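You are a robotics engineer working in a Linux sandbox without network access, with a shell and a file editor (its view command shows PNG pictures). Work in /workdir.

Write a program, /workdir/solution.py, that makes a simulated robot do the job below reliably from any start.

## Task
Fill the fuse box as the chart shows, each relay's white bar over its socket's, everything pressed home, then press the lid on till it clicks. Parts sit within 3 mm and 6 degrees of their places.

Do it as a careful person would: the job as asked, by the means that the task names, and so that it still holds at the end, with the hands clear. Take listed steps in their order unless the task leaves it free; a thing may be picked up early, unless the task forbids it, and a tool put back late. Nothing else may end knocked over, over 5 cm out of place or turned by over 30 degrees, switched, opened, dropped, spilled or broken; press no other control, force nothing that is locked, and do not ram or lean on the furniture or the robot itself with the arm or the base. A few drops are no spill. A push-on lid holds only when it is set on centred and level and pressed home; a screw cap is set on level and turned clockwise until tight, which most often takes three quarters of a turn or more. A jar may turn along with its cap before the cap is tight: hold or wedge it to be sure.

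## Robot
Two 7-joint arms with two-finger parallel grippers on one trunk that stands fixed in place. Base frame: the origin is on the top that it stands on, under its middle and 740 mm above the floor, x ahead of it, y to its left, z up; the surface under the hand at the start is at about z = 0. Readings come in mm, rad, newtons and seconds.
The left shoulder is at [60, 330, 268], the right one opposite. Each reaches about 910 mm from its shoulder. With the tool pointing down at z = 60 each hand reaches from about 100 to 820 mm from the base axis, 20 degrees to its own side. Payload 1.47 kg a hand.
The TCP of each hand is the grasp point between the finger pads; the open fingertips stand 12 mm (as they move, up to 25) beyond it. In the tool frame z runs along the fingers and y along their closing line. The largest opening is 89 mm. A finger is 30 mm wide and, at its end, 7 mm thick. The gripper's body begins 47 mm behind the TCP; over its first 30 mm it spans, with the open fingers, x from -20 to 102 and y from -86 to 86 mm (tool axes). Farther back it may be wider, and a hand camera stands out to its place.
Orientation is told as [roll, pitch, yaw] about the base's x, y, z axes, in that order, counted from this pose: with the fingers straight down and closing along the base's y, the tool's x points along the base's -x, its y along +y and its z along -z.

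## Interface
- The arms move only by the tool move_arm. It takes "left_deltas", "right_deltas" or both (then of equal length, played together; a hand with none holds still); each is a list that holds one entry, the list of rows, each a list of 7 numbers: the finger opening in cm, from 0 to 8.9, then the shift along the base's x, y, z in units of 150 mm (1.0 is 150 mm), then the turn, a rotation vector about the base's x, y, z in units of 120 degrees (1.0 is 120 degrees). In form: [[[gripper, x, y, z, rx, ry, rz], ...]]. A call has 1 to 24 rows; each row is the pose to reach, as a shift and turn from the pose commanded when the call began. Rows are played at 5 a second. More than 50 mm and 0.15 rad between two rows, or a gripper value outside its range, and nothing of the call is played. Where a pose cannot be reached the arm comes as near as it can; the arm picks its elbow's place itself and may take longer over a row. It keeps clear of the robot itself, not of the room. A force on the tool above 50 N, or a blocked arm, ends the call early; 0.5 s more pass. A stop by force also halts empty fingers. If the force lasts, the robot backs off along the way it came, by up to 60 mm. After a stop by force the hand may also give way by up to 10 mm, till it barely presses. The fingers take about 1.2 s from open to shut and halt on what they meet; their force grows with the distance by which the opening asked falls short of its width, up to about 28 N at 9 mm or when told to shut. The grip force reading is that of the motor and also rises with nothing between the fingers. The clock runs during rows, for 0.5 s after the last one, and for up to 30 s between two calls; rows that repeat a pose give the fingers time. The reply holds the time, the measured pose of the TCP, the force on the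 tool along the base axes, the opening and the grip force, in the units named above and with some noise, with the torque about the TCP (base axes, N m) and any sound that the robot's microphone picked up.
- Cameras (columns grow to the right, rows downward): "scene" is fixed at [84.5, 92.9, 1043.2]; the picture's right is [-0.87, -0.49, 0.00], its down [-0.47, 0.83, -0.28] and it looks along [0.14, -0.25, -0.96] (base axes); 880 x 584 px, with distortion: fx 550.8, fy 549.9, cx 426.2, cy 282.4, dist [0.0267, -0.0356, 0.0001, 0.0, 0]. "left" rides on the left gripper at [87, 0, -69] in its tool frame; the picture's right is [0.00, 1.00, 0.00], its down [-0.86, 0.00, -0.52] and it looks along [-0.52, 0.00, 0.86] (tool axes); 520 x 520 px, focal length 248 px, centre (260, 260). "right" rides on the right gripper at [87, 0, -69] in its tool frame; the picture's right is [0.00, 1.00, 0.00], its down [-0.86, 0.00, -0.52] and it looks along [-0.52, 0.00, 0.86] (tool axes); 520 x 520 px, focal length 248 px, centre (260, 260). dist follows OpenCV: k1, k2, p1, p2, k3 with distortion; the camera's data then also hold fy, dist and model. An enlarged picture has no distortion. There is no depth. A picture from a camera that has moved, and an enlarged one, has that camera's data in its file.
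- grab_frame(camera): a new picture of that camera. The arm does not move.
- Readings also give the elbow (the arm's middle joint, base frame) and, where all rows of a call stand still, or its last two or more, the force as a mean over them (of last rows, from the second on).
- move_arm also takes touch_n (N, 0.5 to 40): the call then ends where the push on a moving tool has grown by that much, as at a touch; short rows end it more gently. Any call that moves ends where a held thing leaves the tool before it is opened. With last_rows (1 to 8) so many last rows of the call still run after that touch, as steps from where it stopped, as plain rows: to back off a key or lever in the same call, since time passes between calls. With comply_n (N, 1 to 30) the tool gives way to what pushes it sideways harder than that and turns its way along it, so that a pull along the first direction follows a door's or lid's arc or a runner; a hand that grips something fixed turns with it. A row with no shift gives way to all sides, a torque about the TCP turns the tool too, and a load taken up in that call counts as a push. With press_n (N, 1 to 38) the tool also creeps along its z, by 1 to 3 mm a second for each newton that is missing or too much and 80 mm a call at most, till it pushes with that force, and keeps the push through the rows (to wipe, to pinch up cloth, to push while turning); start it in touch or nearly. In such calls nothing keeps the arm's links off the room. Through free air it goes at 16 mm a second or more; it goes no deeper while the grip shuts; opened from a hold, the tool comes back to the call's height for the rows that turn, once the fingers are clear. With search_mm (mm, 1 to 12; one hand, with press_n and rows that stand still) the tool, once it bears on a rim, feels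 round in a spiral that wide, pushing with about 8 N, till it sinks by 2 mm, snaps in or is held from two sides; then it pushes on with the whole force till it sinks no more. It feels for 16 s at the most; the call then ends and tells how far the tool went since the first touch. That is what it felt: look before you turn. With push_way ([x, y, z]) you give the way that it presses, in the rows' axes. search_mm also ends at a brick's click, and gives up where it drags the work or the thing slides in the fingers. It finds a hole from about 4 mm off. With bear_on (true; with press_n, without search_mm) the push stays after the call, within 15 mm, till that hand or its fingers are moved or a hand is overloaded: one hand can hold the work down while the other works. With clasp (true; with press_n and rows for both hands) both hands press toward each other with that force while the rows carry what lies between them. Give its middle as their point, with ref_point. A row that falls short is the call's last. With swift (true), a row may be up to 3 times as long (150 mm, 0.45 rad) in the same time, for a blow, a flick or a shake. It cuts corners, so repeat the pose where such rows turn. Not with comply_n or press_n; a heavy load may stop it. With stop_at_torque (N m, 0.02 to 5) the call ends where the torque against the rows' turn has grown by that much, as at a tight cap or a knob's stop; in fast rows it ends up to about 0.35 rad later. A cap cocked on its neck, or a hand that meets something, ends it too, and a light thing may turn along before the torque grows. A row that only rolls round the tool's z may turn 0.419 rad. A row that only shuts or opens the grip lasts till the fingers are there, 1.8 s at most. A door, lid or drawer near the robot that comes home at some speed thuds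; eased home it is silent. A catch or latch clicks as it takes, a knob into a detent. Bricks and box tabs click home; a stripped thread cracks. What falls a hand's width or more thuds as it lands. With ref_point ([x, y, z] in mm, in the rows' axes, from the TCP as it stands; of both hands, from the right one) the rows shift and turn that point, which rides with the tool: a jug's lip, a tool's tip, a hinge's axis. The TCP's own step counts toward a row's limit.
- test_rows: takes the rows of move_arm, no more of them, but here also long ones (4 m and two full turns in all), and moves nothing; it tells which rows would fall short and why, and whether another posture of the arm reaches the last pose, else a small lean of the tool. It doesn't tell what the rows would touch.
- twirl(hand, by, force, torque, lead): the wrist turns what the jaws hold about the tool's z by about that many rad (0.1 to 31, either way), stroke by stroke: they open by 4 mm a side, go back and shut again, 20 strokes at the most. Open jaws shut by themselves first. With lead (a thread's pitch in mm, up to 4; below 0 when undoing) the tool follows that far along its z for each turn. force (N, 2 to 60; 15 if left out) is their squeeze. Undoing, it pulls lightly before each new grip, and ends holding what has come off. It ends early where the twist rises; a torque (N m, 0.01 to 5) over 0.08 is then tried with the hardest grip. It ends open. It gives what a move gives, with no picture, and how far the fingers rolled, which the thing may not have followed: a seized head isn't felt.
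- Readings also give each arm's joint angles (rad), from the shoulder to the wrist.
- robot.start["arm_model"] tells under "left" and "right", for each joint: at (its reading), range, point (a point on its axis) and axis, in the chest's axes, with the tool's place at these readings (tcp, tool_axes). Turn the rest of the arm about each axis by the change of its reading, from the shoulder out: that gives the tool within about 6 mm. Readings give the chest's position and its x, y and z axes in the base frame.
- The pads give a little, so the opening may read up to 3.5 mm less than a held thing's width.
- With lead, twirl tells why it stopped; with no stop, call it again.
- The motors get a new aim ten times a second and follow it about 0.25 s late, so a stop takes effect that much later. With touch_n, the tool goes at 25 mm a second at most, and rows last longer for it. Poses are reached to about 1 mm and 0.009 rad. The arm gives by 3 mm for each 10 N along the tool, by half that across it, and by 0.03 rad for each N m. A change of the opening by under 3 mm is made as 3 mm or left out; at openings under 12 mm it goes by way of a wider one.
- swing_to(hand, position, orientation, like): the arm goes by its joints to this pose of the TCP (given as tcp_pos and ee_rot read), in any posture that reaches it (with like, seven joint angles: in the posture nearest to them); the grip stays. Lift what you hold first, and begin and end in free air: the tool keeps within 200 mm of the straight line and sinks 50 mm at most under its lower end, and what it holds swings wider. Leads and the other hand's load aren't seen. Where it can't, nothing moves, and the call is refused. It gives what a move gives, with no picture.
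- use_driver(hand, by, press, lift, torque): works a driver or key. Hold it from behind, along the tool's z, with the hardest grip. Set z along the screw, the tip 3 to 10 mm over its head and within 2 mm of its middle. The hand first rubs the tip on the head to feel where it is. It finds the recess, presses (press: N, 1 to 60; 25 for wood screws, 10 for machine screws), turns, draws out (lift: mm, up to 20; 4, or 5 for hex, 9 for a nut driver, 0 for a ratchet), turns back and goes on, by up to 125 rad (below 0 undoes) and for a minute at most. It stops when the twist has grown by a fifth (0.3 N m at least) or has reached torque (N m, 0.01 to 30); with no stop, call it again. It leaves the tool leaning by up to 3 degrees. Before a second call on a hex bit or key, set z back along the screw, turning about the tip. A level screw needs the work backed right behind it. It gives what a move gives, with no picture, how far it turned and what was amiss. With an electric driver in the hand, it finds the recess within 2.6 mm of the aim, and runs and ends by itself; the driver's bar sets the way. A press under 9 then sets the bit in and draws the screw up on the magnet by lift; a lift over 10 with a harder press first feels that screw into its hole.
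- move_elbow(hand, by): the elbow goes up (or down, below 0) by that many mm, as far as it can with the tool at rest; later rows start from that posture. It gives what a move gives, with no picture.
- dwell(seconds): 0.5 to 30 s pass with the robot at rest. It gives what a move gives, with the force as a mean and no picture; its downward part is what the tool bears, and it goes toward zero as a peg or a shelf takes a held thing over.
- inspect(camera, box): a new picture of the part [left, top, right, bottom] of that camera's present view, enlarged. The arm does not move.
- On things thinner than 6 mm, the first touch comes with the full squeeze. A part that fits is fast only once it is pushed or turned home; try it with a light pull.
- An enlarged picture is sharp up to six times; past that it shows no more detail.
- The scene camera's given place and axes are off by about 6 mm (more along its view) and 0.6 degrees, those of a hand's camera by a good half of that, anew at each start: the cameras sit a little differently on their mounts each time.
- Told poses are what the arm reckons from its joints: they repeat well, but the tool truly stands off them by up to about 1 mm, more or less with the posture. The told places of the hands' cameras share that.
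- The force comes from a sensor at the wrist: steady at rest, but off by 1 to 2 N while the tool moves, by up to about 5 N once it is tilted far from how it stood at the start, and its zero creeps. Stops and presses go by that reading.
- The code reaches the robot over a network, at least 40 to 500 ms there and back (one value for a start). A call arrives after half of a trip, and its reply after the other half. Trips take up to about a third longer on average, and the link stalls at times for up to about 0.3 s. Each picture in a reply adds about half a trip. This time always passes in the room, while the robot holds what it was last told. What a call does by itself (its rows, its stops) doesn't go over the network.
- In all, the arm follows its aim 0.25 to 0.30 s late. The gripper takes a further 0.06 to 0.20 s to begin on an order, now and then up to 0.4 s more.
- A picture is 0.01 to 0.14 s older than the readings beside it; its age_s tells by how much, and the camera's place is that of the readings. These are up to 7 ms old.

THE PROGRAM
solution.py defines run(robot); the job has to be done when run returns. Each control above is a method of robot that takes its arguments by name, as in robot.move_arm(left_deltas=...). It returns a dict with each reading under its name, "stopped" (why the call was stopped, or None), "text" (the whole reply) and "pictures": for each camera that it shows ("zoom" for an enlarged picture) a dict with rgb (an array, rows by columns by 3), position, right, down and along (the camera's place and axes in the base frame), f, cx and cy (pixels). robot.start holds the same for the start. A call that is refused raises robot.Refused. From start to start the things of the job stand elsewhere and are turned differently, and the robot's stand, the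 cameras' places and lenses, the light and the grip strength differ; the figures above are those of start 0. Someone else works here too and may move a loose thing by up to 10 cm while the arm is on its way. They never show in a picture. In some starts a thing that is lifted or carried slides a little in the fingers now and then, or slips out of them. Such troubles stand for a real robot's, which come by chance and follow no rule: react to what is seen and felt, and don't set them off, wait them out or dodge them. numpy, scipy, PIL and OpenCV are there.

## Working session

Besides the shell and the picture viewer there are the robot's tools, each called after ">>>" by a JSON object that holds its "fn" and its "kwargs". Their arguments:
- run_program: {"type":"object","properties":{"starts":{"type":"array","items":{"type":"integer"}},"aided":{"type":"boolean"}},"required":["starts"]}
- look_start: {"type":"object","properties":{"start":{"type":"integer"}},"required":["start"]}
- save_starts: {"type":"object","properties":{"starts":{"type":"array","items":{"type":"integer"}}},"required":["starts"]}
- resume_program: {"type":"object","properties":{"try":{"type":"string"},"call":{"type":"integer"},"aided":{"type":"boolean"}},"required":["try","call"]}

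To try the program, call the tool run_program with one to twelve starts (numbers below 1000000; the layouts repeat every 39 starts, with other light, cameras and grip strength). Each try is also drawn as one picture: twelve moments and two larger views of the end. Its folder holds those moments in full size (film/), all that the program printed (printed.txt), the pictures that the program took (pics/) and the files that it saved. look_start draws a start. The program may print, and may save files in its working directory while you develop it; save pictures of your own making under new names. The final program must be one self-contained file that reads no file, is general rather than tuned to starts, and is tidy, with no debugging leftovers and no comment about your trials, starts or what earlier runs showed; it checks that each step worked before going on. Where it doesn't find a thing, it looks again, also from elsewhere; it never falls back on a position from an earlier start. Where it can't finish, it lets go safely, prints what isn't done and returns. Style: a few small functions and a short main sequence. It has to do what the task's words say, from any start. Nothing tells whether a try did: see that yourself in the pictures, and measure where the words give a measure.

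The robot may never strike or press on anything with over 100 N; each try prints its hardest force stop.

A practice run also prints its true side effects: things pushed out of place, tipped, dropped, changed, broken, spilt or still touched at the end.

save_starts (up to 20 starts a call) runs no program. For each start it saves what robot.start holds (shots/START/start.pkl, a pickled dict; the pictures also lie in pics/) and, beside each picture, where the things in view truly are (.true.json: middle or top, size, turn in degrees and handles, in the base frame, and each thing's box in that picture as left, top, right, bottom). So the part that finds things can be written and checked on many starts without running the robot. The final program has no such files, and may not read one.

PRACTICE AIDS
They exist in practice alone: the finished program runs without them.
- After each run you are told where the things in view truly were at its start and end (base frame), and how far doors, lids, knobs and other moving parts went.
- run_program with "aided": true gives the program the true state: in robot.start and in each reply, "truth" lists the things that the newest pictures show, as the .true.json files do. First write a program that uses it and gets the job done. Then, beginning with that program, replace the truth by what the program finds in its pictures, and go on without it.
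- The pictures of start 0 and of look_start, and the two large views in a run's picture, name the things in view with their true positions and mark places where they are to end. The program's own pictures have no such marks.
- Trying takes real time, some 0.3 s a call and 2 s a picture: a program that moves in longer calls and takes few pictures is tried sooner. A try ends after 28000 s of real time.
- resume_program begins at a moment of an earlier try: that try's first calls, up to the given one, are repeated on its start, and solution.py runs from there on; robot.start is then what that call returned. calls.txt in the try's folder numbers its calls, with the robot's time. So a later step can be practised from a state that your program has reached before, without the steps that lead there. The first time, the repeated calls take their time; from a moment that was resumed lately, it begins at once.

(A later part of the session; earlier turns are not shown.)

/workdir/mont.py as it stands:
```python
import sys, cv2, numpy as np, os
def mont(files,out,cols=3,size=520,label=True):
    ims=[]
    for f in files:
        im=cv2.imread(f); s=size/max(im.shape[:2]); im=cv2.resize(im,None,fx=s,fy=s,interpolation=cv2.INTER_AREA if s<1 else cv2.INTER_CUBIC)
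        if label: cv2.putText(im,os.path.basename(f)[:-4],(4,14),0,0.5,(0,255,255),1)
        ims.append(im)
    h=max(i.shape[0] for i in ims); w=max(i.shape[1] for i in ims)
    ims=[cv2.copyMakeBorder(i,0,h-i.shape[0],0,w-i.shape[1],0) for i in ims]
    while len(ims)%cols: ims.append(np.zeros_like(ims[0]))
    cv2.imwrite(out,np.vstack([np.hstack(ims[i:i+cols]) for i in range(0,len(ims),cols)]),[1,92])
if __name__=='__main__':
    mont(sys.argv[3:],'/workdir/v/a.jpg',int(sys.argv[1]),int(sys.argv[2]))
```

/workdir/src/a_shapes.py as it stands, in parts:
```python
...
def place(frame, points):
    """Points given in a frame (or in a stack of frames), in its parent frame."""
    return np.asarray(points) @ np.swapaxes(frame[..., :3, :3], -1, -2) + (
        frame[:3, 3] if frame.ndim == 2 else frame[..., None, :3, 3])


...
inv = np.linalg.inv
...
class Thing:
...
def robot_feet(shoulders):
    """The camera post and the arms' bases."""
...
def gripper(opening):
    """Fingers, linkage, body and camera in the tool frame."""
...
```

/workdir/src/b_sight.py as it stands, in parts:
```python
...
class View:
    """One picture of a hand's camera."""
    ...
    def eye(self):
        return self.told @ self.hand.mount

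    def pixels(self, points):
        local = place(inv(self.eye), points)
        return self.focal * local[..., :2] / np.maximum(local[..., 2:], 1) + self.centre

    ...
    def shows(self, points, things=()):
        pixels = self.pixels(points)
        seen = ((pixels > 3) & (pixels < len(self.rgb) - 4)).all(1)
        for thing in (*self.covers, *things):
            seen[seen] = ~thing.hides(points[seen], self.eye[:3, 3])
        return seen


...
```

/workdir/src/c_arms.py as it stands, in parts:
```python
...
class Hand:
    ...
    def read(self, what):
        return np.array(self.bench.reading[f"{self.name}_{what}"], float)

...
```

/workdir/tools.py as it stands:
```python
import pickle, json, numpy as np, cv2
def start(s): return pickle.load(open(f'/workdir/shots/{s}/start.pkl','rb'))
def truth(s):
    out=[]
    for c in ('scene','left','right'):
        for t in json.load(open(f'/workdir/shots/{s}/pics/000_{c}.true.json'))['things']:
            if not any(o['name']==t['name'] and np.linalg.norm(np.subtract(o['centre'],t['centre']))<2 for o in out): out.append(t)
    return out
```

>>> {"fn": "run_program", "kwargs": {"starts": [0,2], "aided": true}}

```text
start 0: the program crashed; ended at 28 s after 7 calls; force stops 0; side effects: none; picture: runs/007_start0/film.png
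truly, at the start (base frame, mm): yellow blade fuse middle [177.0, -285.0, 4.0], turned 180.0 degrees; red blade fuse middle [37.0, 176.0, 4.0], turned -69.0 degrees; green blade fuse middle [294.0, -102.0, 5.0], turned -119.0 degrees; blue blade fuse middle [406.0, -48.0, 4.0], turned 124.0 degrees; orange blade fuse middle [169.0, -321.0, 4.0], turned 4.0 degrees; green blade fuse middle [63.0, -196.0, 4.0], turned 41.0 degrees; white blade fuse middle [440.0, 71.0, 4.0], turned 102.0 degrees; lamp relay middle [85.0, 47.0, 19.0], turned -91.0 degrees; flasher relay middle [184.0, -32.0, 19.0], turned 118.0 degrees; lamp relay middle [389.0, -182.0, 19.0], turned 73.0 degrees; horn relay middle [454.0, -45.0, 19.0], turned -89.0 degrees; fuse box lid middle [174.0, -462.0, 39.0], turned 179.0 degrees; fuse chart middle [639.0, -270.0, 133.0], turned -99.0 degrees; black wire spool middle [715.0, 90.0, 35.0], turned 90.0 degrees; insulating tape middle [710.0, -600.0, 10.0], turned -90.0 degrees
truly, at the end (base frame, mm): yellow blade fuse middle [177.0, -285.0, 4.0], turned 180.0 degrees; red blade fuse middle [37.0, 176.0, 4.0], turned -69.0 degrees; green blade fuse middle [294.0, -102.0, 5.0], turned -119.0 degrees; blue blade fuse middle [406.0, -48.0, 4.0], turned 124.0 degrees; orange blade fuse middle [169.0, -321.0, 4.0], turned 4.0 degrees; green blade fuse middle [63.0, -196.0, 4.0], turned 41.0 degrees; white blade fuse middle [440.0, 71.0, 4.0], turned 102.0 degrees; lamp relay middle [85.0, 47.0, 19.0], turned -91.0 degrees; flasher relay middle [184.0, -32.0, 19.0], turned 118.0 degrees; lamp relay middle [389.0, -182.0, 19.0], turned 73.0 degrees; horn relay middle [454.0, -45.0, 19.0], turned -89.0 degrees; fuse box lid middle [174.0, -462.0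, 39.0], turned 179.0 degrees; fuse chart middle [639.0, -270.0, 133.0], turned -99.0 degrees
swing_to left [290. 230. 373.] [ 0.59 -0.53 -0.19  2.08  0.02  1.84 -2.7 ] [ 0.01 -0.   -0.    0.   -0.   -0.    0.01] 3.2 1.0
swing_to right [ 290. -230.  373.] [-1.82  0.73  2.51  2.07 -0.2   1.88 -2.32] [ 0.11  0.06 -0.04 -0.   -0.05  0.02  0.08] 5.2 1.1
swing_to right [ 321. -220.  384.] [-1.84  1.01  2.78  2.35 -0.6   1.59 -2.14] [ 0.09  0.03 -0.03 -0.01 -0.04  0.05  0.06] 27.7 9.7
box (array([ 273.43, -240.71,    0.  ]), -0.17, 0.8)
holder (array([267.86,  27.1 ,   0.  ]), -0.22, 0.82)
lid (array([ 211.36, -421.32,   -0.  ]), 172.14, 0.34)
chart (array([ 618.37, -267.52,  132.44]), -8.84, 0.77)
the right arm has no clear way to [ 230. -600.  328.]
the right arm has no clear way to [ 230. -600.  328.]
Traceback (most recent call last):
  File "solution.py", line 635, in run
    t=Thing(BOX,b.box.frame); fit(t,C,(9,7,5,3,2,1.2,1),calibrate=h); boxes[h.name]=t.frame
                              ~~~^^^^^^^^^^^^^^^^^^^^^^^^^^^^^^^^^^^
  File "solution.py", line 282, in fit
    rows, misses, weights = np.vstack(rows), np.concatenate(misses), np.concatenate(weights)
                            ~~~~~~~~~^^^^^^
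ValueError: need at least one array to concatenate

start 2: the program ran to its end; ended at 80 s after 47 calls; force stops 0; side effects: none; picture: runs/007_start2/film.png
truly, at the start (base frame, mm): yellow blade fuse middle [377.0, 73.0, 4.0], turned -173.0 degrees; red blade fuse middle [90.0, 151.0, 4.0], turned 47.0 degrees; green blade fuse middle [148.0, 51.0, 4.0], turned 126.0 degrees; blue blade fuse middle [385.0, -93.0, 4.0], turned 133.0 degrees; orange blade fuse middle [159.0, -216.0, 4.0], turned 37.0 degrees; green blade fuse middle [186.0, 33.0, 4.0], turned 108.0 degrees; white blade fuse middle [113.0, 213.0, 4.0], turned -16.0 degrees; lamp relay middle [339.0, 264.0, 19.0], turned -179.0 degrees; flasher relay middle [330.0, 2.0, 14.0], turned 72.0 degrees; lamp relay middle [381.0, -212.0, 14.0], turned 27.0 degrees; horn relay middle [414.0, 225.0, 19.0], turned 44.0 degrees; fuse box lid middle [272.0, -497.0, 39.0], turned -144.0 degrees; black wire spool middle [715.0, 190.0, 35.0], turned 90.0 degrees; fuse chart middle [571.0, -175.0, 133.0], turned -100.0 degrees; yellow wire spool middle [735.0, 300.0, 35.0], turned 90.0 degrees; red wire spool middle [720.0, 410.0, 35.0], turned 90.0 degrees
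truly, at the end (base frame, mm): yellow blade fuse middle [377.0, 73.0, 4.0], turned -173.0 degrees; red blade fuse middle [90.0, 151.0, 4.0], turned 47.0 degrees; green blade fuse middle [148.0, 51.0, 4.0], turned 126.0 degrees; blue blade fuse middle [385.0, -93.0, 4.0], turned 133.0 degrees; orange blade fuse middle [159.0, -216.0, 4.0], turned 37.0 degrees; green blade fuse middle [186.0, 33.0, 4.0], turned 108.0 degrees; white blade fuse middle [113.0, 213.0, 4.0], turned -16.0 degrees; lamp relay middle [339.0, 264.0, 19.0], turned -179.0 degrees; flasher relay middle [330.0, 2.0, 14.0], turned 72.0 degrees; lamp relay middle [381.0, -212.0, 14.0], turned 27.0 degrees; horn relay middle [414.0, 225.0, 19.0], turned 44.0 degrees; fuse box lid middle [272.0, -497.0, 39.0], turned -144.0 degrees; fuse chart middle [571.0, -175.0, 133.0], turned -100.0 degrees
swing_to left [290. 230. 373.] [ 0.59 -0.54 -0.19  2.08  0.02  1.84 -2.7 ] [ 0.01 -0.   -0.01  0.   -0.   -0.    0.  ] 3.5 1.4
swing_to right [ 290. -230.  373.] [ 1.07 -0.63 -0.5   2.08 -0.11  1.85 -2.47] [-0.01 -0.    0.    0.    0.   -0.   -0.  ] 4.9 0.8
swing_to right [ 321. -172.  384.] [ 1.01 -0.81 -0.18  2.32 -0.38  1.41 -2.25] [-0.01  0.    0.   -0.    0.    0.   -0.  ] 27.5 9.6
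box (array([ 272.96, -143.5 ,   -0.  ]), 0.46, 0.81)
holder (array([265.88, 121.16,   0.  ]), 0.04, 0.8)
lid (array([ 277.15, -498.66,   -0.  ]), 126.93, 0.87)
chart (array([ 552.67, -175.09,  132.44]), -9.04, 0.82)
swing_to right [ 230. -600.  328.] [-1.41 -0.58  0.3   2.25  0.16  1.45  0.39] [ 0.05  0.01 -0.04 -0.   -0.02 -0.    0.03] 34.7 3.4
swing_to left [ 273. -181.  171.] [ 1.28  0.33 -0.12  1.79  0.05  1.02 -0.43] [-0.04  0.    0.05 -0.   -0.02  0.    0.01] 38.3 2.6
swing_to left [ 273. -106.  171.] [ 0.99  0.12  0.13  2.07 -0.02  0.96  2.7 ] [ 0.03 -0.   -0.03  0.    0.01 -0.   -0.01] 43.2 2.3
left mount [-0.15 -0.84 -0.51 -4.74  7.41  2.7 ] box [ 272.2  -140.15   -0.  ] -0.10851158478766364 0.8153420309452316
swing_to left [ 236. -144.  171.] [ 1.26  0.18 -0.05  2.    0.01  0.97 -1.94] [-0.08  0.    0.09 -0.   -0.02  0.    0.01] 50.1 3.2
swing_to left [230. 600. 328.] [-1.41 -0.58  0.3   2.25  0.16  1.45  0.39] [ 0.06  0.01 -0.04 -0.   -0.02 -0.    0.03] 54.8 2.2
swing_to right [ 273. -181.  171.] [-0.06 -0.86  0.63  2.78  0.5   1.16  1.74] [ 0.01  0.   -0.   -0.   -0.01 -0.    0.  ] 57.3 1.5
swing_to right [ 273. -106.  171.] [ 0.   -0.67  0.76  2.65  0.51  1.08 -1.19] [ 0.03  0.02 -0.02  0.   -0.03 -0.01  0.03] 62.0 2.6
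right mount [-0.5  -1.2  -2.31 -4.34  8.24  4.75] box [ 272.07 -143.47   -0.  ] 0.3167007904108513 0.643076999884462
swing_to right [ 236. -144.  171.] [ 0.41 -0.77  0.39  2.81  0.3   1.09 -2.59] [ 0.04  0.01 -0.04  0.   -0.03 -0.01  0.03] 65.2 1.6
swing_to left [266. 271. 297.] [-0.87 -0.92  0.69  2.33  0.4   1.91  2.73] [ 0.01  0.   -0.    0.   -0.   -0.    0.  ] 69.6 2.4
swing_to right [266. -29. 297.] [ 0.41 -0.22  0.36  2.05  0.3   1.56 -2.43] [ 0.03  0.   -0.03 -0.   -0.01 -0.    0.01] 75.4 1.7
real 99.63052034378052
```

```bash
ls /workdir/runs
```

```text
002_start1
004_start1
005_start1
006_start1
007_start0
007_start2
```

```bash
cd /workdir && cat > show.py <<'EOF'
import sys,pickle,cv2,numpy as np
def show(log,idx,cols,size,out='/workdir/v/a.jpg'):
    ims=[]
    for i in idx:
        im=cv2.resize(log[i]['pic']['rgb'][:,:,::-1],(size,size),interpolation=cv2.INTER_CUBIC if size>520 else cv2.INTER_AREA)
        cv2.putText(im,f"{i} {log[i]['tag']}",(4,14),0,0.5,(0,255,255),1); ims.append(im)
    while len(ims)%cols: ims.append(ims[0]*0)
    cv2.imwrite(out,np.vstack([np.hstack(ims[i:i+cols]) for i in range(0,len(ims),cols)]),[1,92])
if __name__=='__main__':
    log=pickle.load(open(sys.argv[1],'rb'))
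    if isinstance(log,dict): log=log['log']
    print(len(log))
    show(log,eval(sys.argv[4]),int(sys.argv[2]),int(sys.argv[3]))
EOF
python3 show.py runs/007_start2/data.pkl 4 400 "range(12)"; cat runs/007_start2/calls.txt | head -60; ls -la runs/007_start2 runs/007_start0 --time-style=full-iso
```

```text
33
1 1.6 s move_arm
2 3.5 s swing_to
3 4.9 s swing_to
4 5.2 s grab_frame
5 5.5 s grab_frame
6 27.5 s swing_to
7 27.7 s grab_frame
8 34.7 s swing_to
9 38.3 s swing_to
10 38.5 s inspect
11 43.2 s swing_to
12 43.4 s inspect
13 50.1 s swing_to
14 50.3 s inspect
15 50.7 s inspect
16 54.8 s swing_to
17 57.3 s swing_to
18 57.6 s inspect
19 62.0 s swing_to
20 62.2 s inspect
21 65.2 s swing_to
22 65.5 s inspect
23 65.9 s inspect
24 69.6 s swing_to
25 69.9 s grab_frame
26 70.3 s inspect
27 70.7 s inspect
28 71.0 s inspect
29 71.4 s inspect
30 71.8 s inspect
31 72.2 s inspect
32 72.6 s inspect
33 73.0 s inspect
34 73.3 s inspect
35 75.4 s swing_to
36 75.6 s grab_frame
37 76.0 s inspect
38 76.4 s inspect
39 76.8 s inspect
40 77.2 s inspect
41 77.5 s inspect
42 77.9 s inspect
43 78.3 s inspect
44 78.7 s inspect
45 79.1 s inspect
46 79.4 s inspect
47 79.8 s inspect
runs/007_start0:
total 1104
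drwxr-xr-x 4 agent agent    4096 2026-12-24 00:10:41.195005164 +0000 .
drwxr-xr-x 8 agent agent    4096 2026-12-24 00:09:47.263002889 +0000 ..
-rw-r--r-- 1 agent agent     127 1970-01-01 00:00:00.000000000 +0000 calls.txt
drwxr-xr-x 2 agent agent    4096 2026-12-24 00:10:41.135005162 +0000 film
-rw-r--r-- 1 agent agent 1067168 1970-01-01 00:00:00.000000000 +0000 film.png
drwxr-xr-x 2 agent agent    4096 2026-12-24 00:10:32.156796529 +0000 pics
-rw-r--r-- 1 agent agent    1678 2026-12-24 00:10:35.687004932 +0000 printed.txt
-rw-r--r-- 1 agent agent   33146 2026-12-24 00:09:47.097269500 +0000 solution.py

runs/007_start2:
total 27640
drwxr-xr-x 4 agent agent     4096 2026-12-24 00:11:35.667007462 +0000 .
drwxr-xr-x 8 agent agent     4096 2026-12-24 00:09:47.263002889 +0000 ..
-rw-r--r-- 1 agent agent      861 1970-01-01 00:00:00.000000000 +0000 calls.txt
-rw-r--r-- 1 agent agent 26799913 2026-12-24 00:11:28.911007177 +0000 data.pkl
drwxr-xr-x 2 agent agent     4096 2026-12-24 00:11:35.575007458 +0000 film
-rw-r--r-- 1 agent agent  1440149 1970-01-01 00:00:00.000000000 +0000 film.png
drwxr-xr-x 2 agent agent     4096 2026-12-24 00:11:28.867007175 +0000 pics
-rw-r--r-- 1 agent agent     2171 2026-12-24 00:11:28.911007177 +0000 printed.txt
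-rw-r--r-- 1 agent agent    33146 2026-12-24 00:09:47.276061138 +0000 solution.py
```

View /workdir/v/a.jpg

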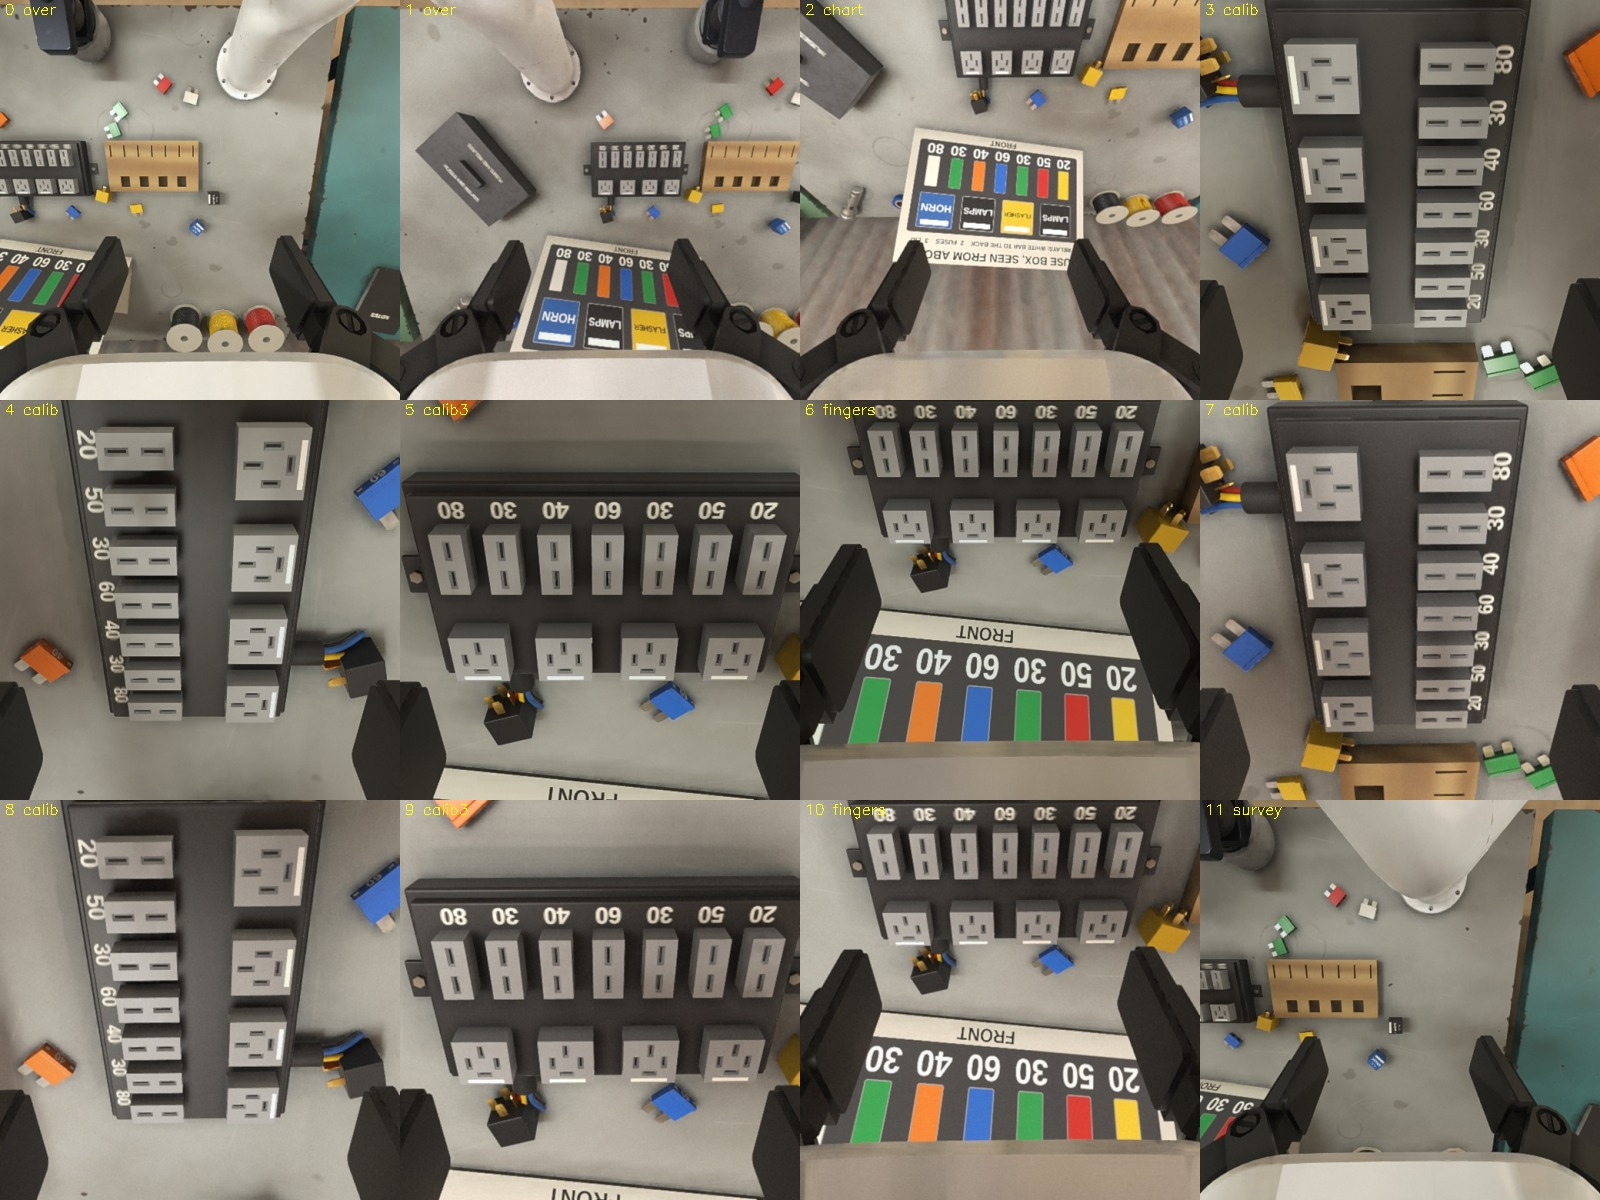

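```bash
cd /workdir && cat > off.py <<'EOF'
"""offline helpers"""
import pickle,sys,glob,time,types,numpy as np,cv2
np.set_printoptions(precision=2,suppress=True,linewidth=170)
def lib(*names):
    m=types.ModuleType('lib'); 
    for n in names: exec(compile(open(f'/workdir/src/{n}.py').read(),f'/workdir/src/{n}.py','exec'),m.__dict__)
    return m
class FH:
    def __init__(s,name): s.name=name; s.mount=np.eye(4)
def mkview(L,e,hands):
    feet=L.robot_feet([(60,330,268),(60,-330,268)])
    v=L.View(e['pic'],hands[e['hand']],[L.Thing(L.gripper(e['open'][1]),e['other']),feet])
    v.covers.append(L.Thing(L.gripper(e['open'][0]),v.told@L.inv(L.CAMERA)))
    v.tag=e['tag']
    return v
def draw(L,v,things,size=520,others=(),col=(0,0,255)):
    im=cv2.resize(np.uint8(v.rgb[:,:,::-1]),(size,size),interpolation=cv2.INTER_CUBIC); s=size/len(v.rgb)
    for t in things:
        p=L.place(t.frame,t.shape.points); p=p[v.shows(p,(t,*others))]
        for x,y in (v.pixels(p)+.5)*s-.5: cv2.circle(im,(int(x*16),int(y*16)),12,col,-1,cv2.LINE_AA,4)
    cv2.putText(im,getattr(v,'tag',''),(4,14),0,0.5,(0,255,255),1)
    return im
def sheet(ims,cols,out='/workdir/v/a.jpg'):
    ims=list(ims)
    while len(ims)%cols: ims.append(ims[0]*0)
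    cv2.imwrite(out,np.vstack([np.hstack(ims[i:i+cols]) for i in range(0,len(ims),cols)]),[1,92])
EOF
cat > t4.py <<'EOF'
from off import *
L=lib('a_shapes','b_sight')
d=pickle.load(open('runs/007_start2/data.pkl','rb'))
print(d['log'][0]['pic'].keys(), [ (e['pic']['f'],e['pic']['cx']) for e in d['log'][:6]])
H={n:FH(n) for n in ('left','right')}
V=[mkview(L,e,H) for e in d['log']]
ims=[]
for n in H:
    H[n].mount=d['mounts'][n]
    for v in V:
        if v.hand.name==n and v.tag.startswith('calib'): ims.append(draw(L,v,[L.Thing(L.BOX,d['boxes'][n])],600))
sheet(ims,3)
import tools
for s in range(0,39,4):
    p=tools.start(s)['pictures']
    print(s,[(k,p[k]['f'],p[k].get('dist')) for k in p])
EOF
python3 t4.py
```

```text
dict_keys(['position', 'right', 'down', 'along', 'f', 'cx', 'cy', 'age_s', 'rgb']) [(247.5, 260.0), (247.5, 260.0), (247.5, 260.0), (545.3, 260.0), (545.3, 260.0), (545.3, 264.4)]
0 [('scene', 550.8, array([ 0.03, -0.04,  0.  ,  0.  ,  0.  ])), ('right', 247.5, None), ('left', 247.5, None)]
4 [('scene', 523.9, array([ 0.03, -0.04,  0.  ,  0.  ,  0.  ])), ('right', 247.5, None), ('left', 247.5, None)]
8 [('scene', 715.8, array([ 0.03, -0.04,  0.  ,  0.  ,  0.  ])), ('right', 247.5, None), ('left', 247.5, None)]
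12 [('scene', 584.6, array([ 0.03, -0.04,  0.  ,  0.  ,  0.  ])), ('right', 247.5, None), ('left', 247.5, None)]
16 [('scene', 798.8, array([ 0.03, -0.04,  0.  ,  0.  ,  0.  ])), ('right', 247.5, None), ('left', 247.5, None)]
20 [('scene', 634.9, array([ 0.03, -0.04,  0.  ,  0.  ,  0.  ])), ('right', 247.5, None), ('left', 247.5, None)]
24 [('scene', 650.7, array([ 0.03, -0.04,  0.  ,  0.  ,  0.  ])), ('right', 247.5, None), ('left', 247.5, None)]
28 [('scene', 678.5, array([ 0.03, -0.04,  0.  ,  0.  ,  0.  ])), ('right', 247.5, None), ('left', 247.5, None)]
32 [('scene', 534.8, array([ 0.03, -0.04,  0.  ,  0.  ,  0.  ])), ('right', 247.5, None), ('left', 247.5, None)]
36 [('scene', 702.9, array([ 0.03, -0.04,  0.  ,  0.  ,  0.  ])), ('right', 247.5, None), ('left', 247.5, None)]
```

View /workdir/v/a.jpg

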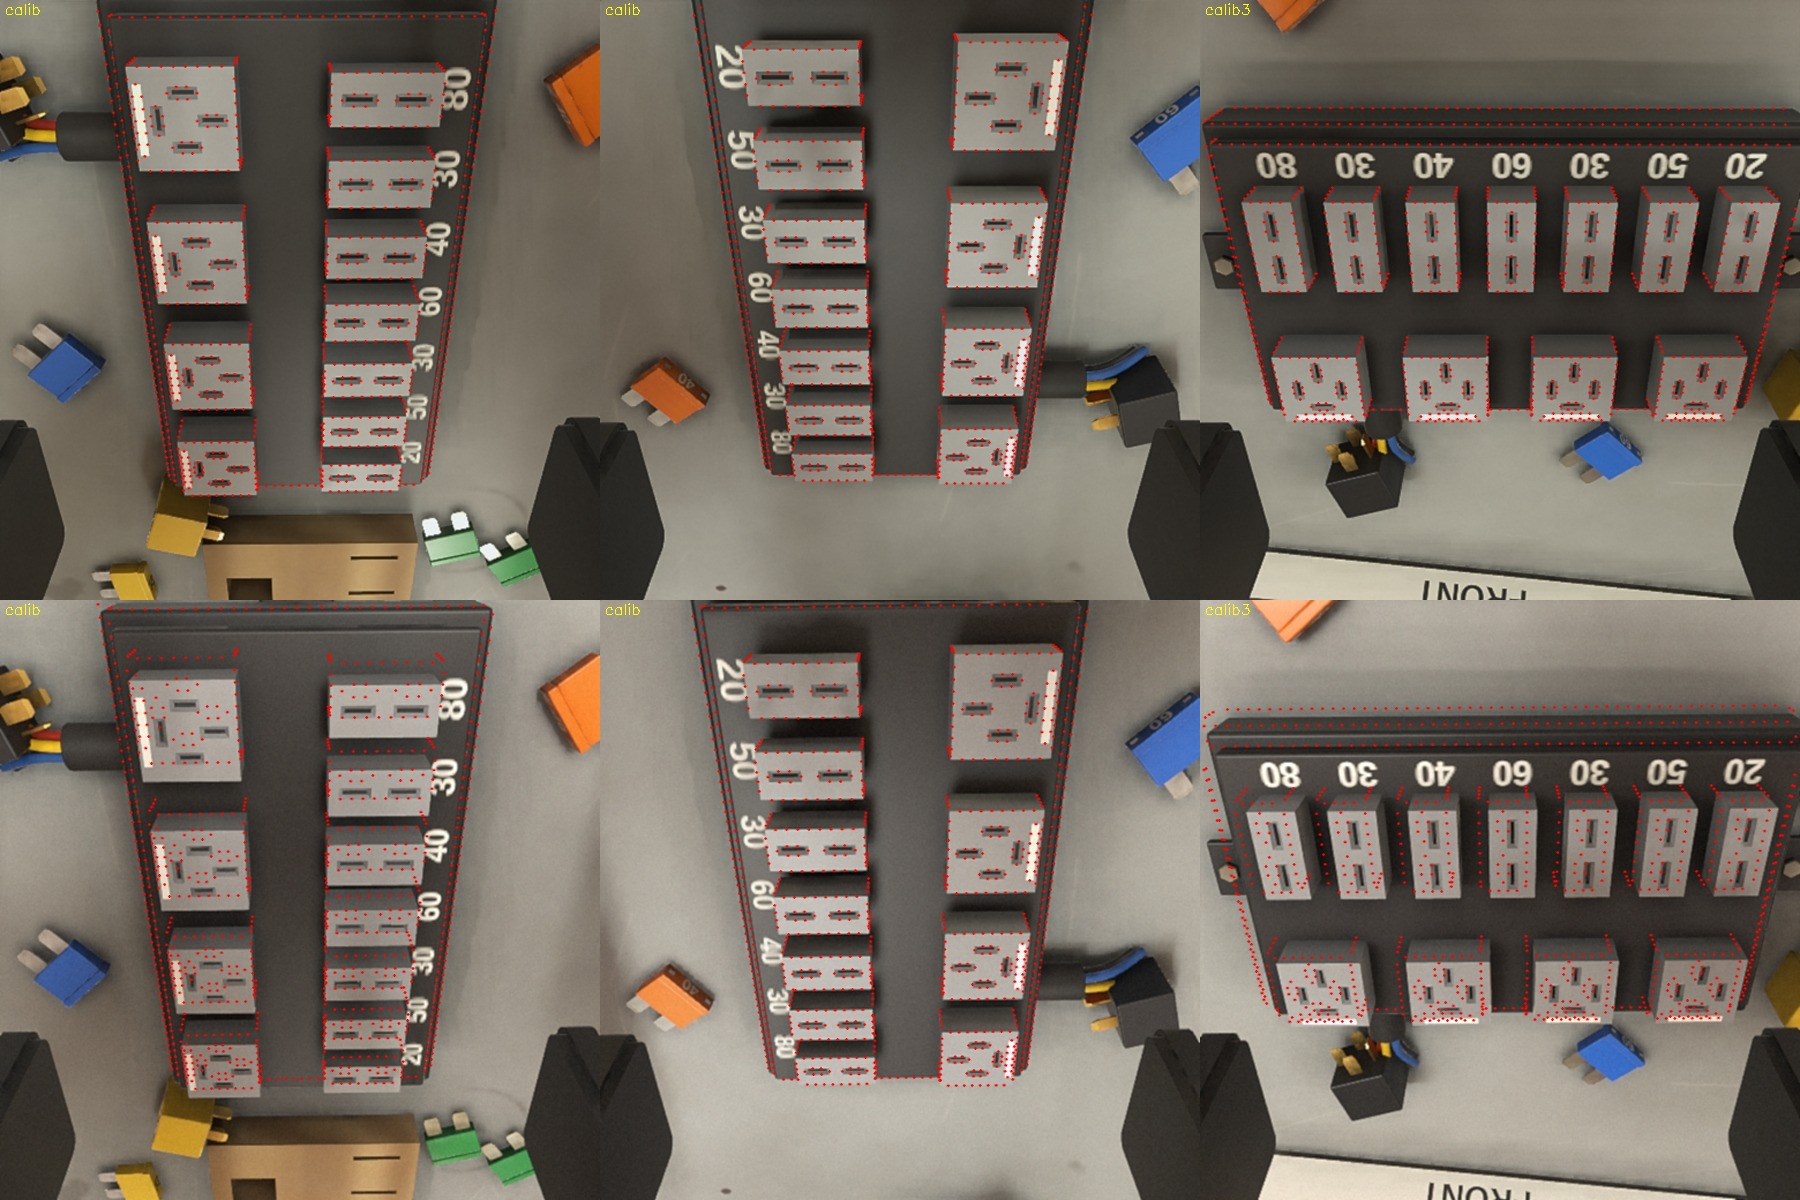

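```bash
cd /workdir && ls runs/007_start0/pics && python3 mont.py 3 520 runs/007_start0/pics/*.png && python3 - <<'EOF'
import tools
for s in range(39):
    st=tools.start(s)
    print(s,st['left_tcp_pos'],st['left_joint angles'],st['right_tcp_pos'],st['right_joint angles']) if s<8 else None
print(tools.start(0)['arm_model']['left']['range'])
EOF
```

```text
000_left.json
000_left.png
000_right.json
000_right.png
000_scene.json
000_scene.png
005_left.json
005_left.png
006_right.json
006_right.png
009_right.json
009_right.png
0 [388.9, 45.6, 312.4] [0.66, -0.152, 0.049, 1.962, 0.007, 1.332, -2.435] [549.7, -329.7, 312.7] [-1.309, 0.637, 1.717, 1.719, -0.63, 1.538, -2.674]
1 [461.8, -29.1, 340.5] [0.623, 0.22, 0.126, 1.447, -0.028, 1.477, -2.393] [418.4, -478.4, 329.0] [-1.033, -0.368, 0.529, 2.063, 0.185, 1.403, 2.576]
2 [514.9, 101.2, 269.3] [0.077, 0.119, 0.412, 1.792, -0.052, 1.241, -2.639] [354.8, -165.6, 351.6] [1.105, -0.538, -0.436, 2.129, -0.218, 1.51, -2.403]
3 [410.2, 213.8, 267.7] [1.497, -0.696, -0.923, 2.255, -0.548, 1.382, -2.325] [549.8, -330.9, 267.6] [-1.183, 1.127, 1.904, 1.784, -1.056, 1.77, -2.412]
4 [389.9, -38.7, 331.4] [0.754, 0.054, 0.091, 1.681, -0.005, 1.407, -2.297] [388.9, -509.2, 276.2] [-1.129, -0.412, 0.538, 2.244, 0.216, 1.265, 2.445]
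5 [468.0, 211.7, 281.7] [1.33, -0.318, -0.929, 2.07, -0.264, 1.278, -2.637] [363.0, -146.3, 318.1] [1.082, -0.475, -0.424, 2.189, -0.192, 1.395, -2.41]
6 [388.6, 46.3, 304.2] [0.635, -0.152, 0.072, 1.986, 0.01, 1.309, -2.436] [381.8, -261.6, 314.5] [1.089, -0.682, -0.635, 2.251, -0.386, 1.477, -2.534]
7 [375.6, 111.3, 343.9] [0.997, -0.34, -0.321, 2.032, -0.106, 1.435, -2.435] [646.3, -180.1, 216.2] [-0.171, 0.536, 0.569, 1.431, -0.293, 1.258, -2.719]
[[-3.05433, 3.05433], [-2.02458, 2.05949], [-3.05433, 3.05433], [-0.05236, 3.15905], [-3.05433, 3.05433], [-1.65806, 3.10669], [-3.05433, 3.05433]]
```

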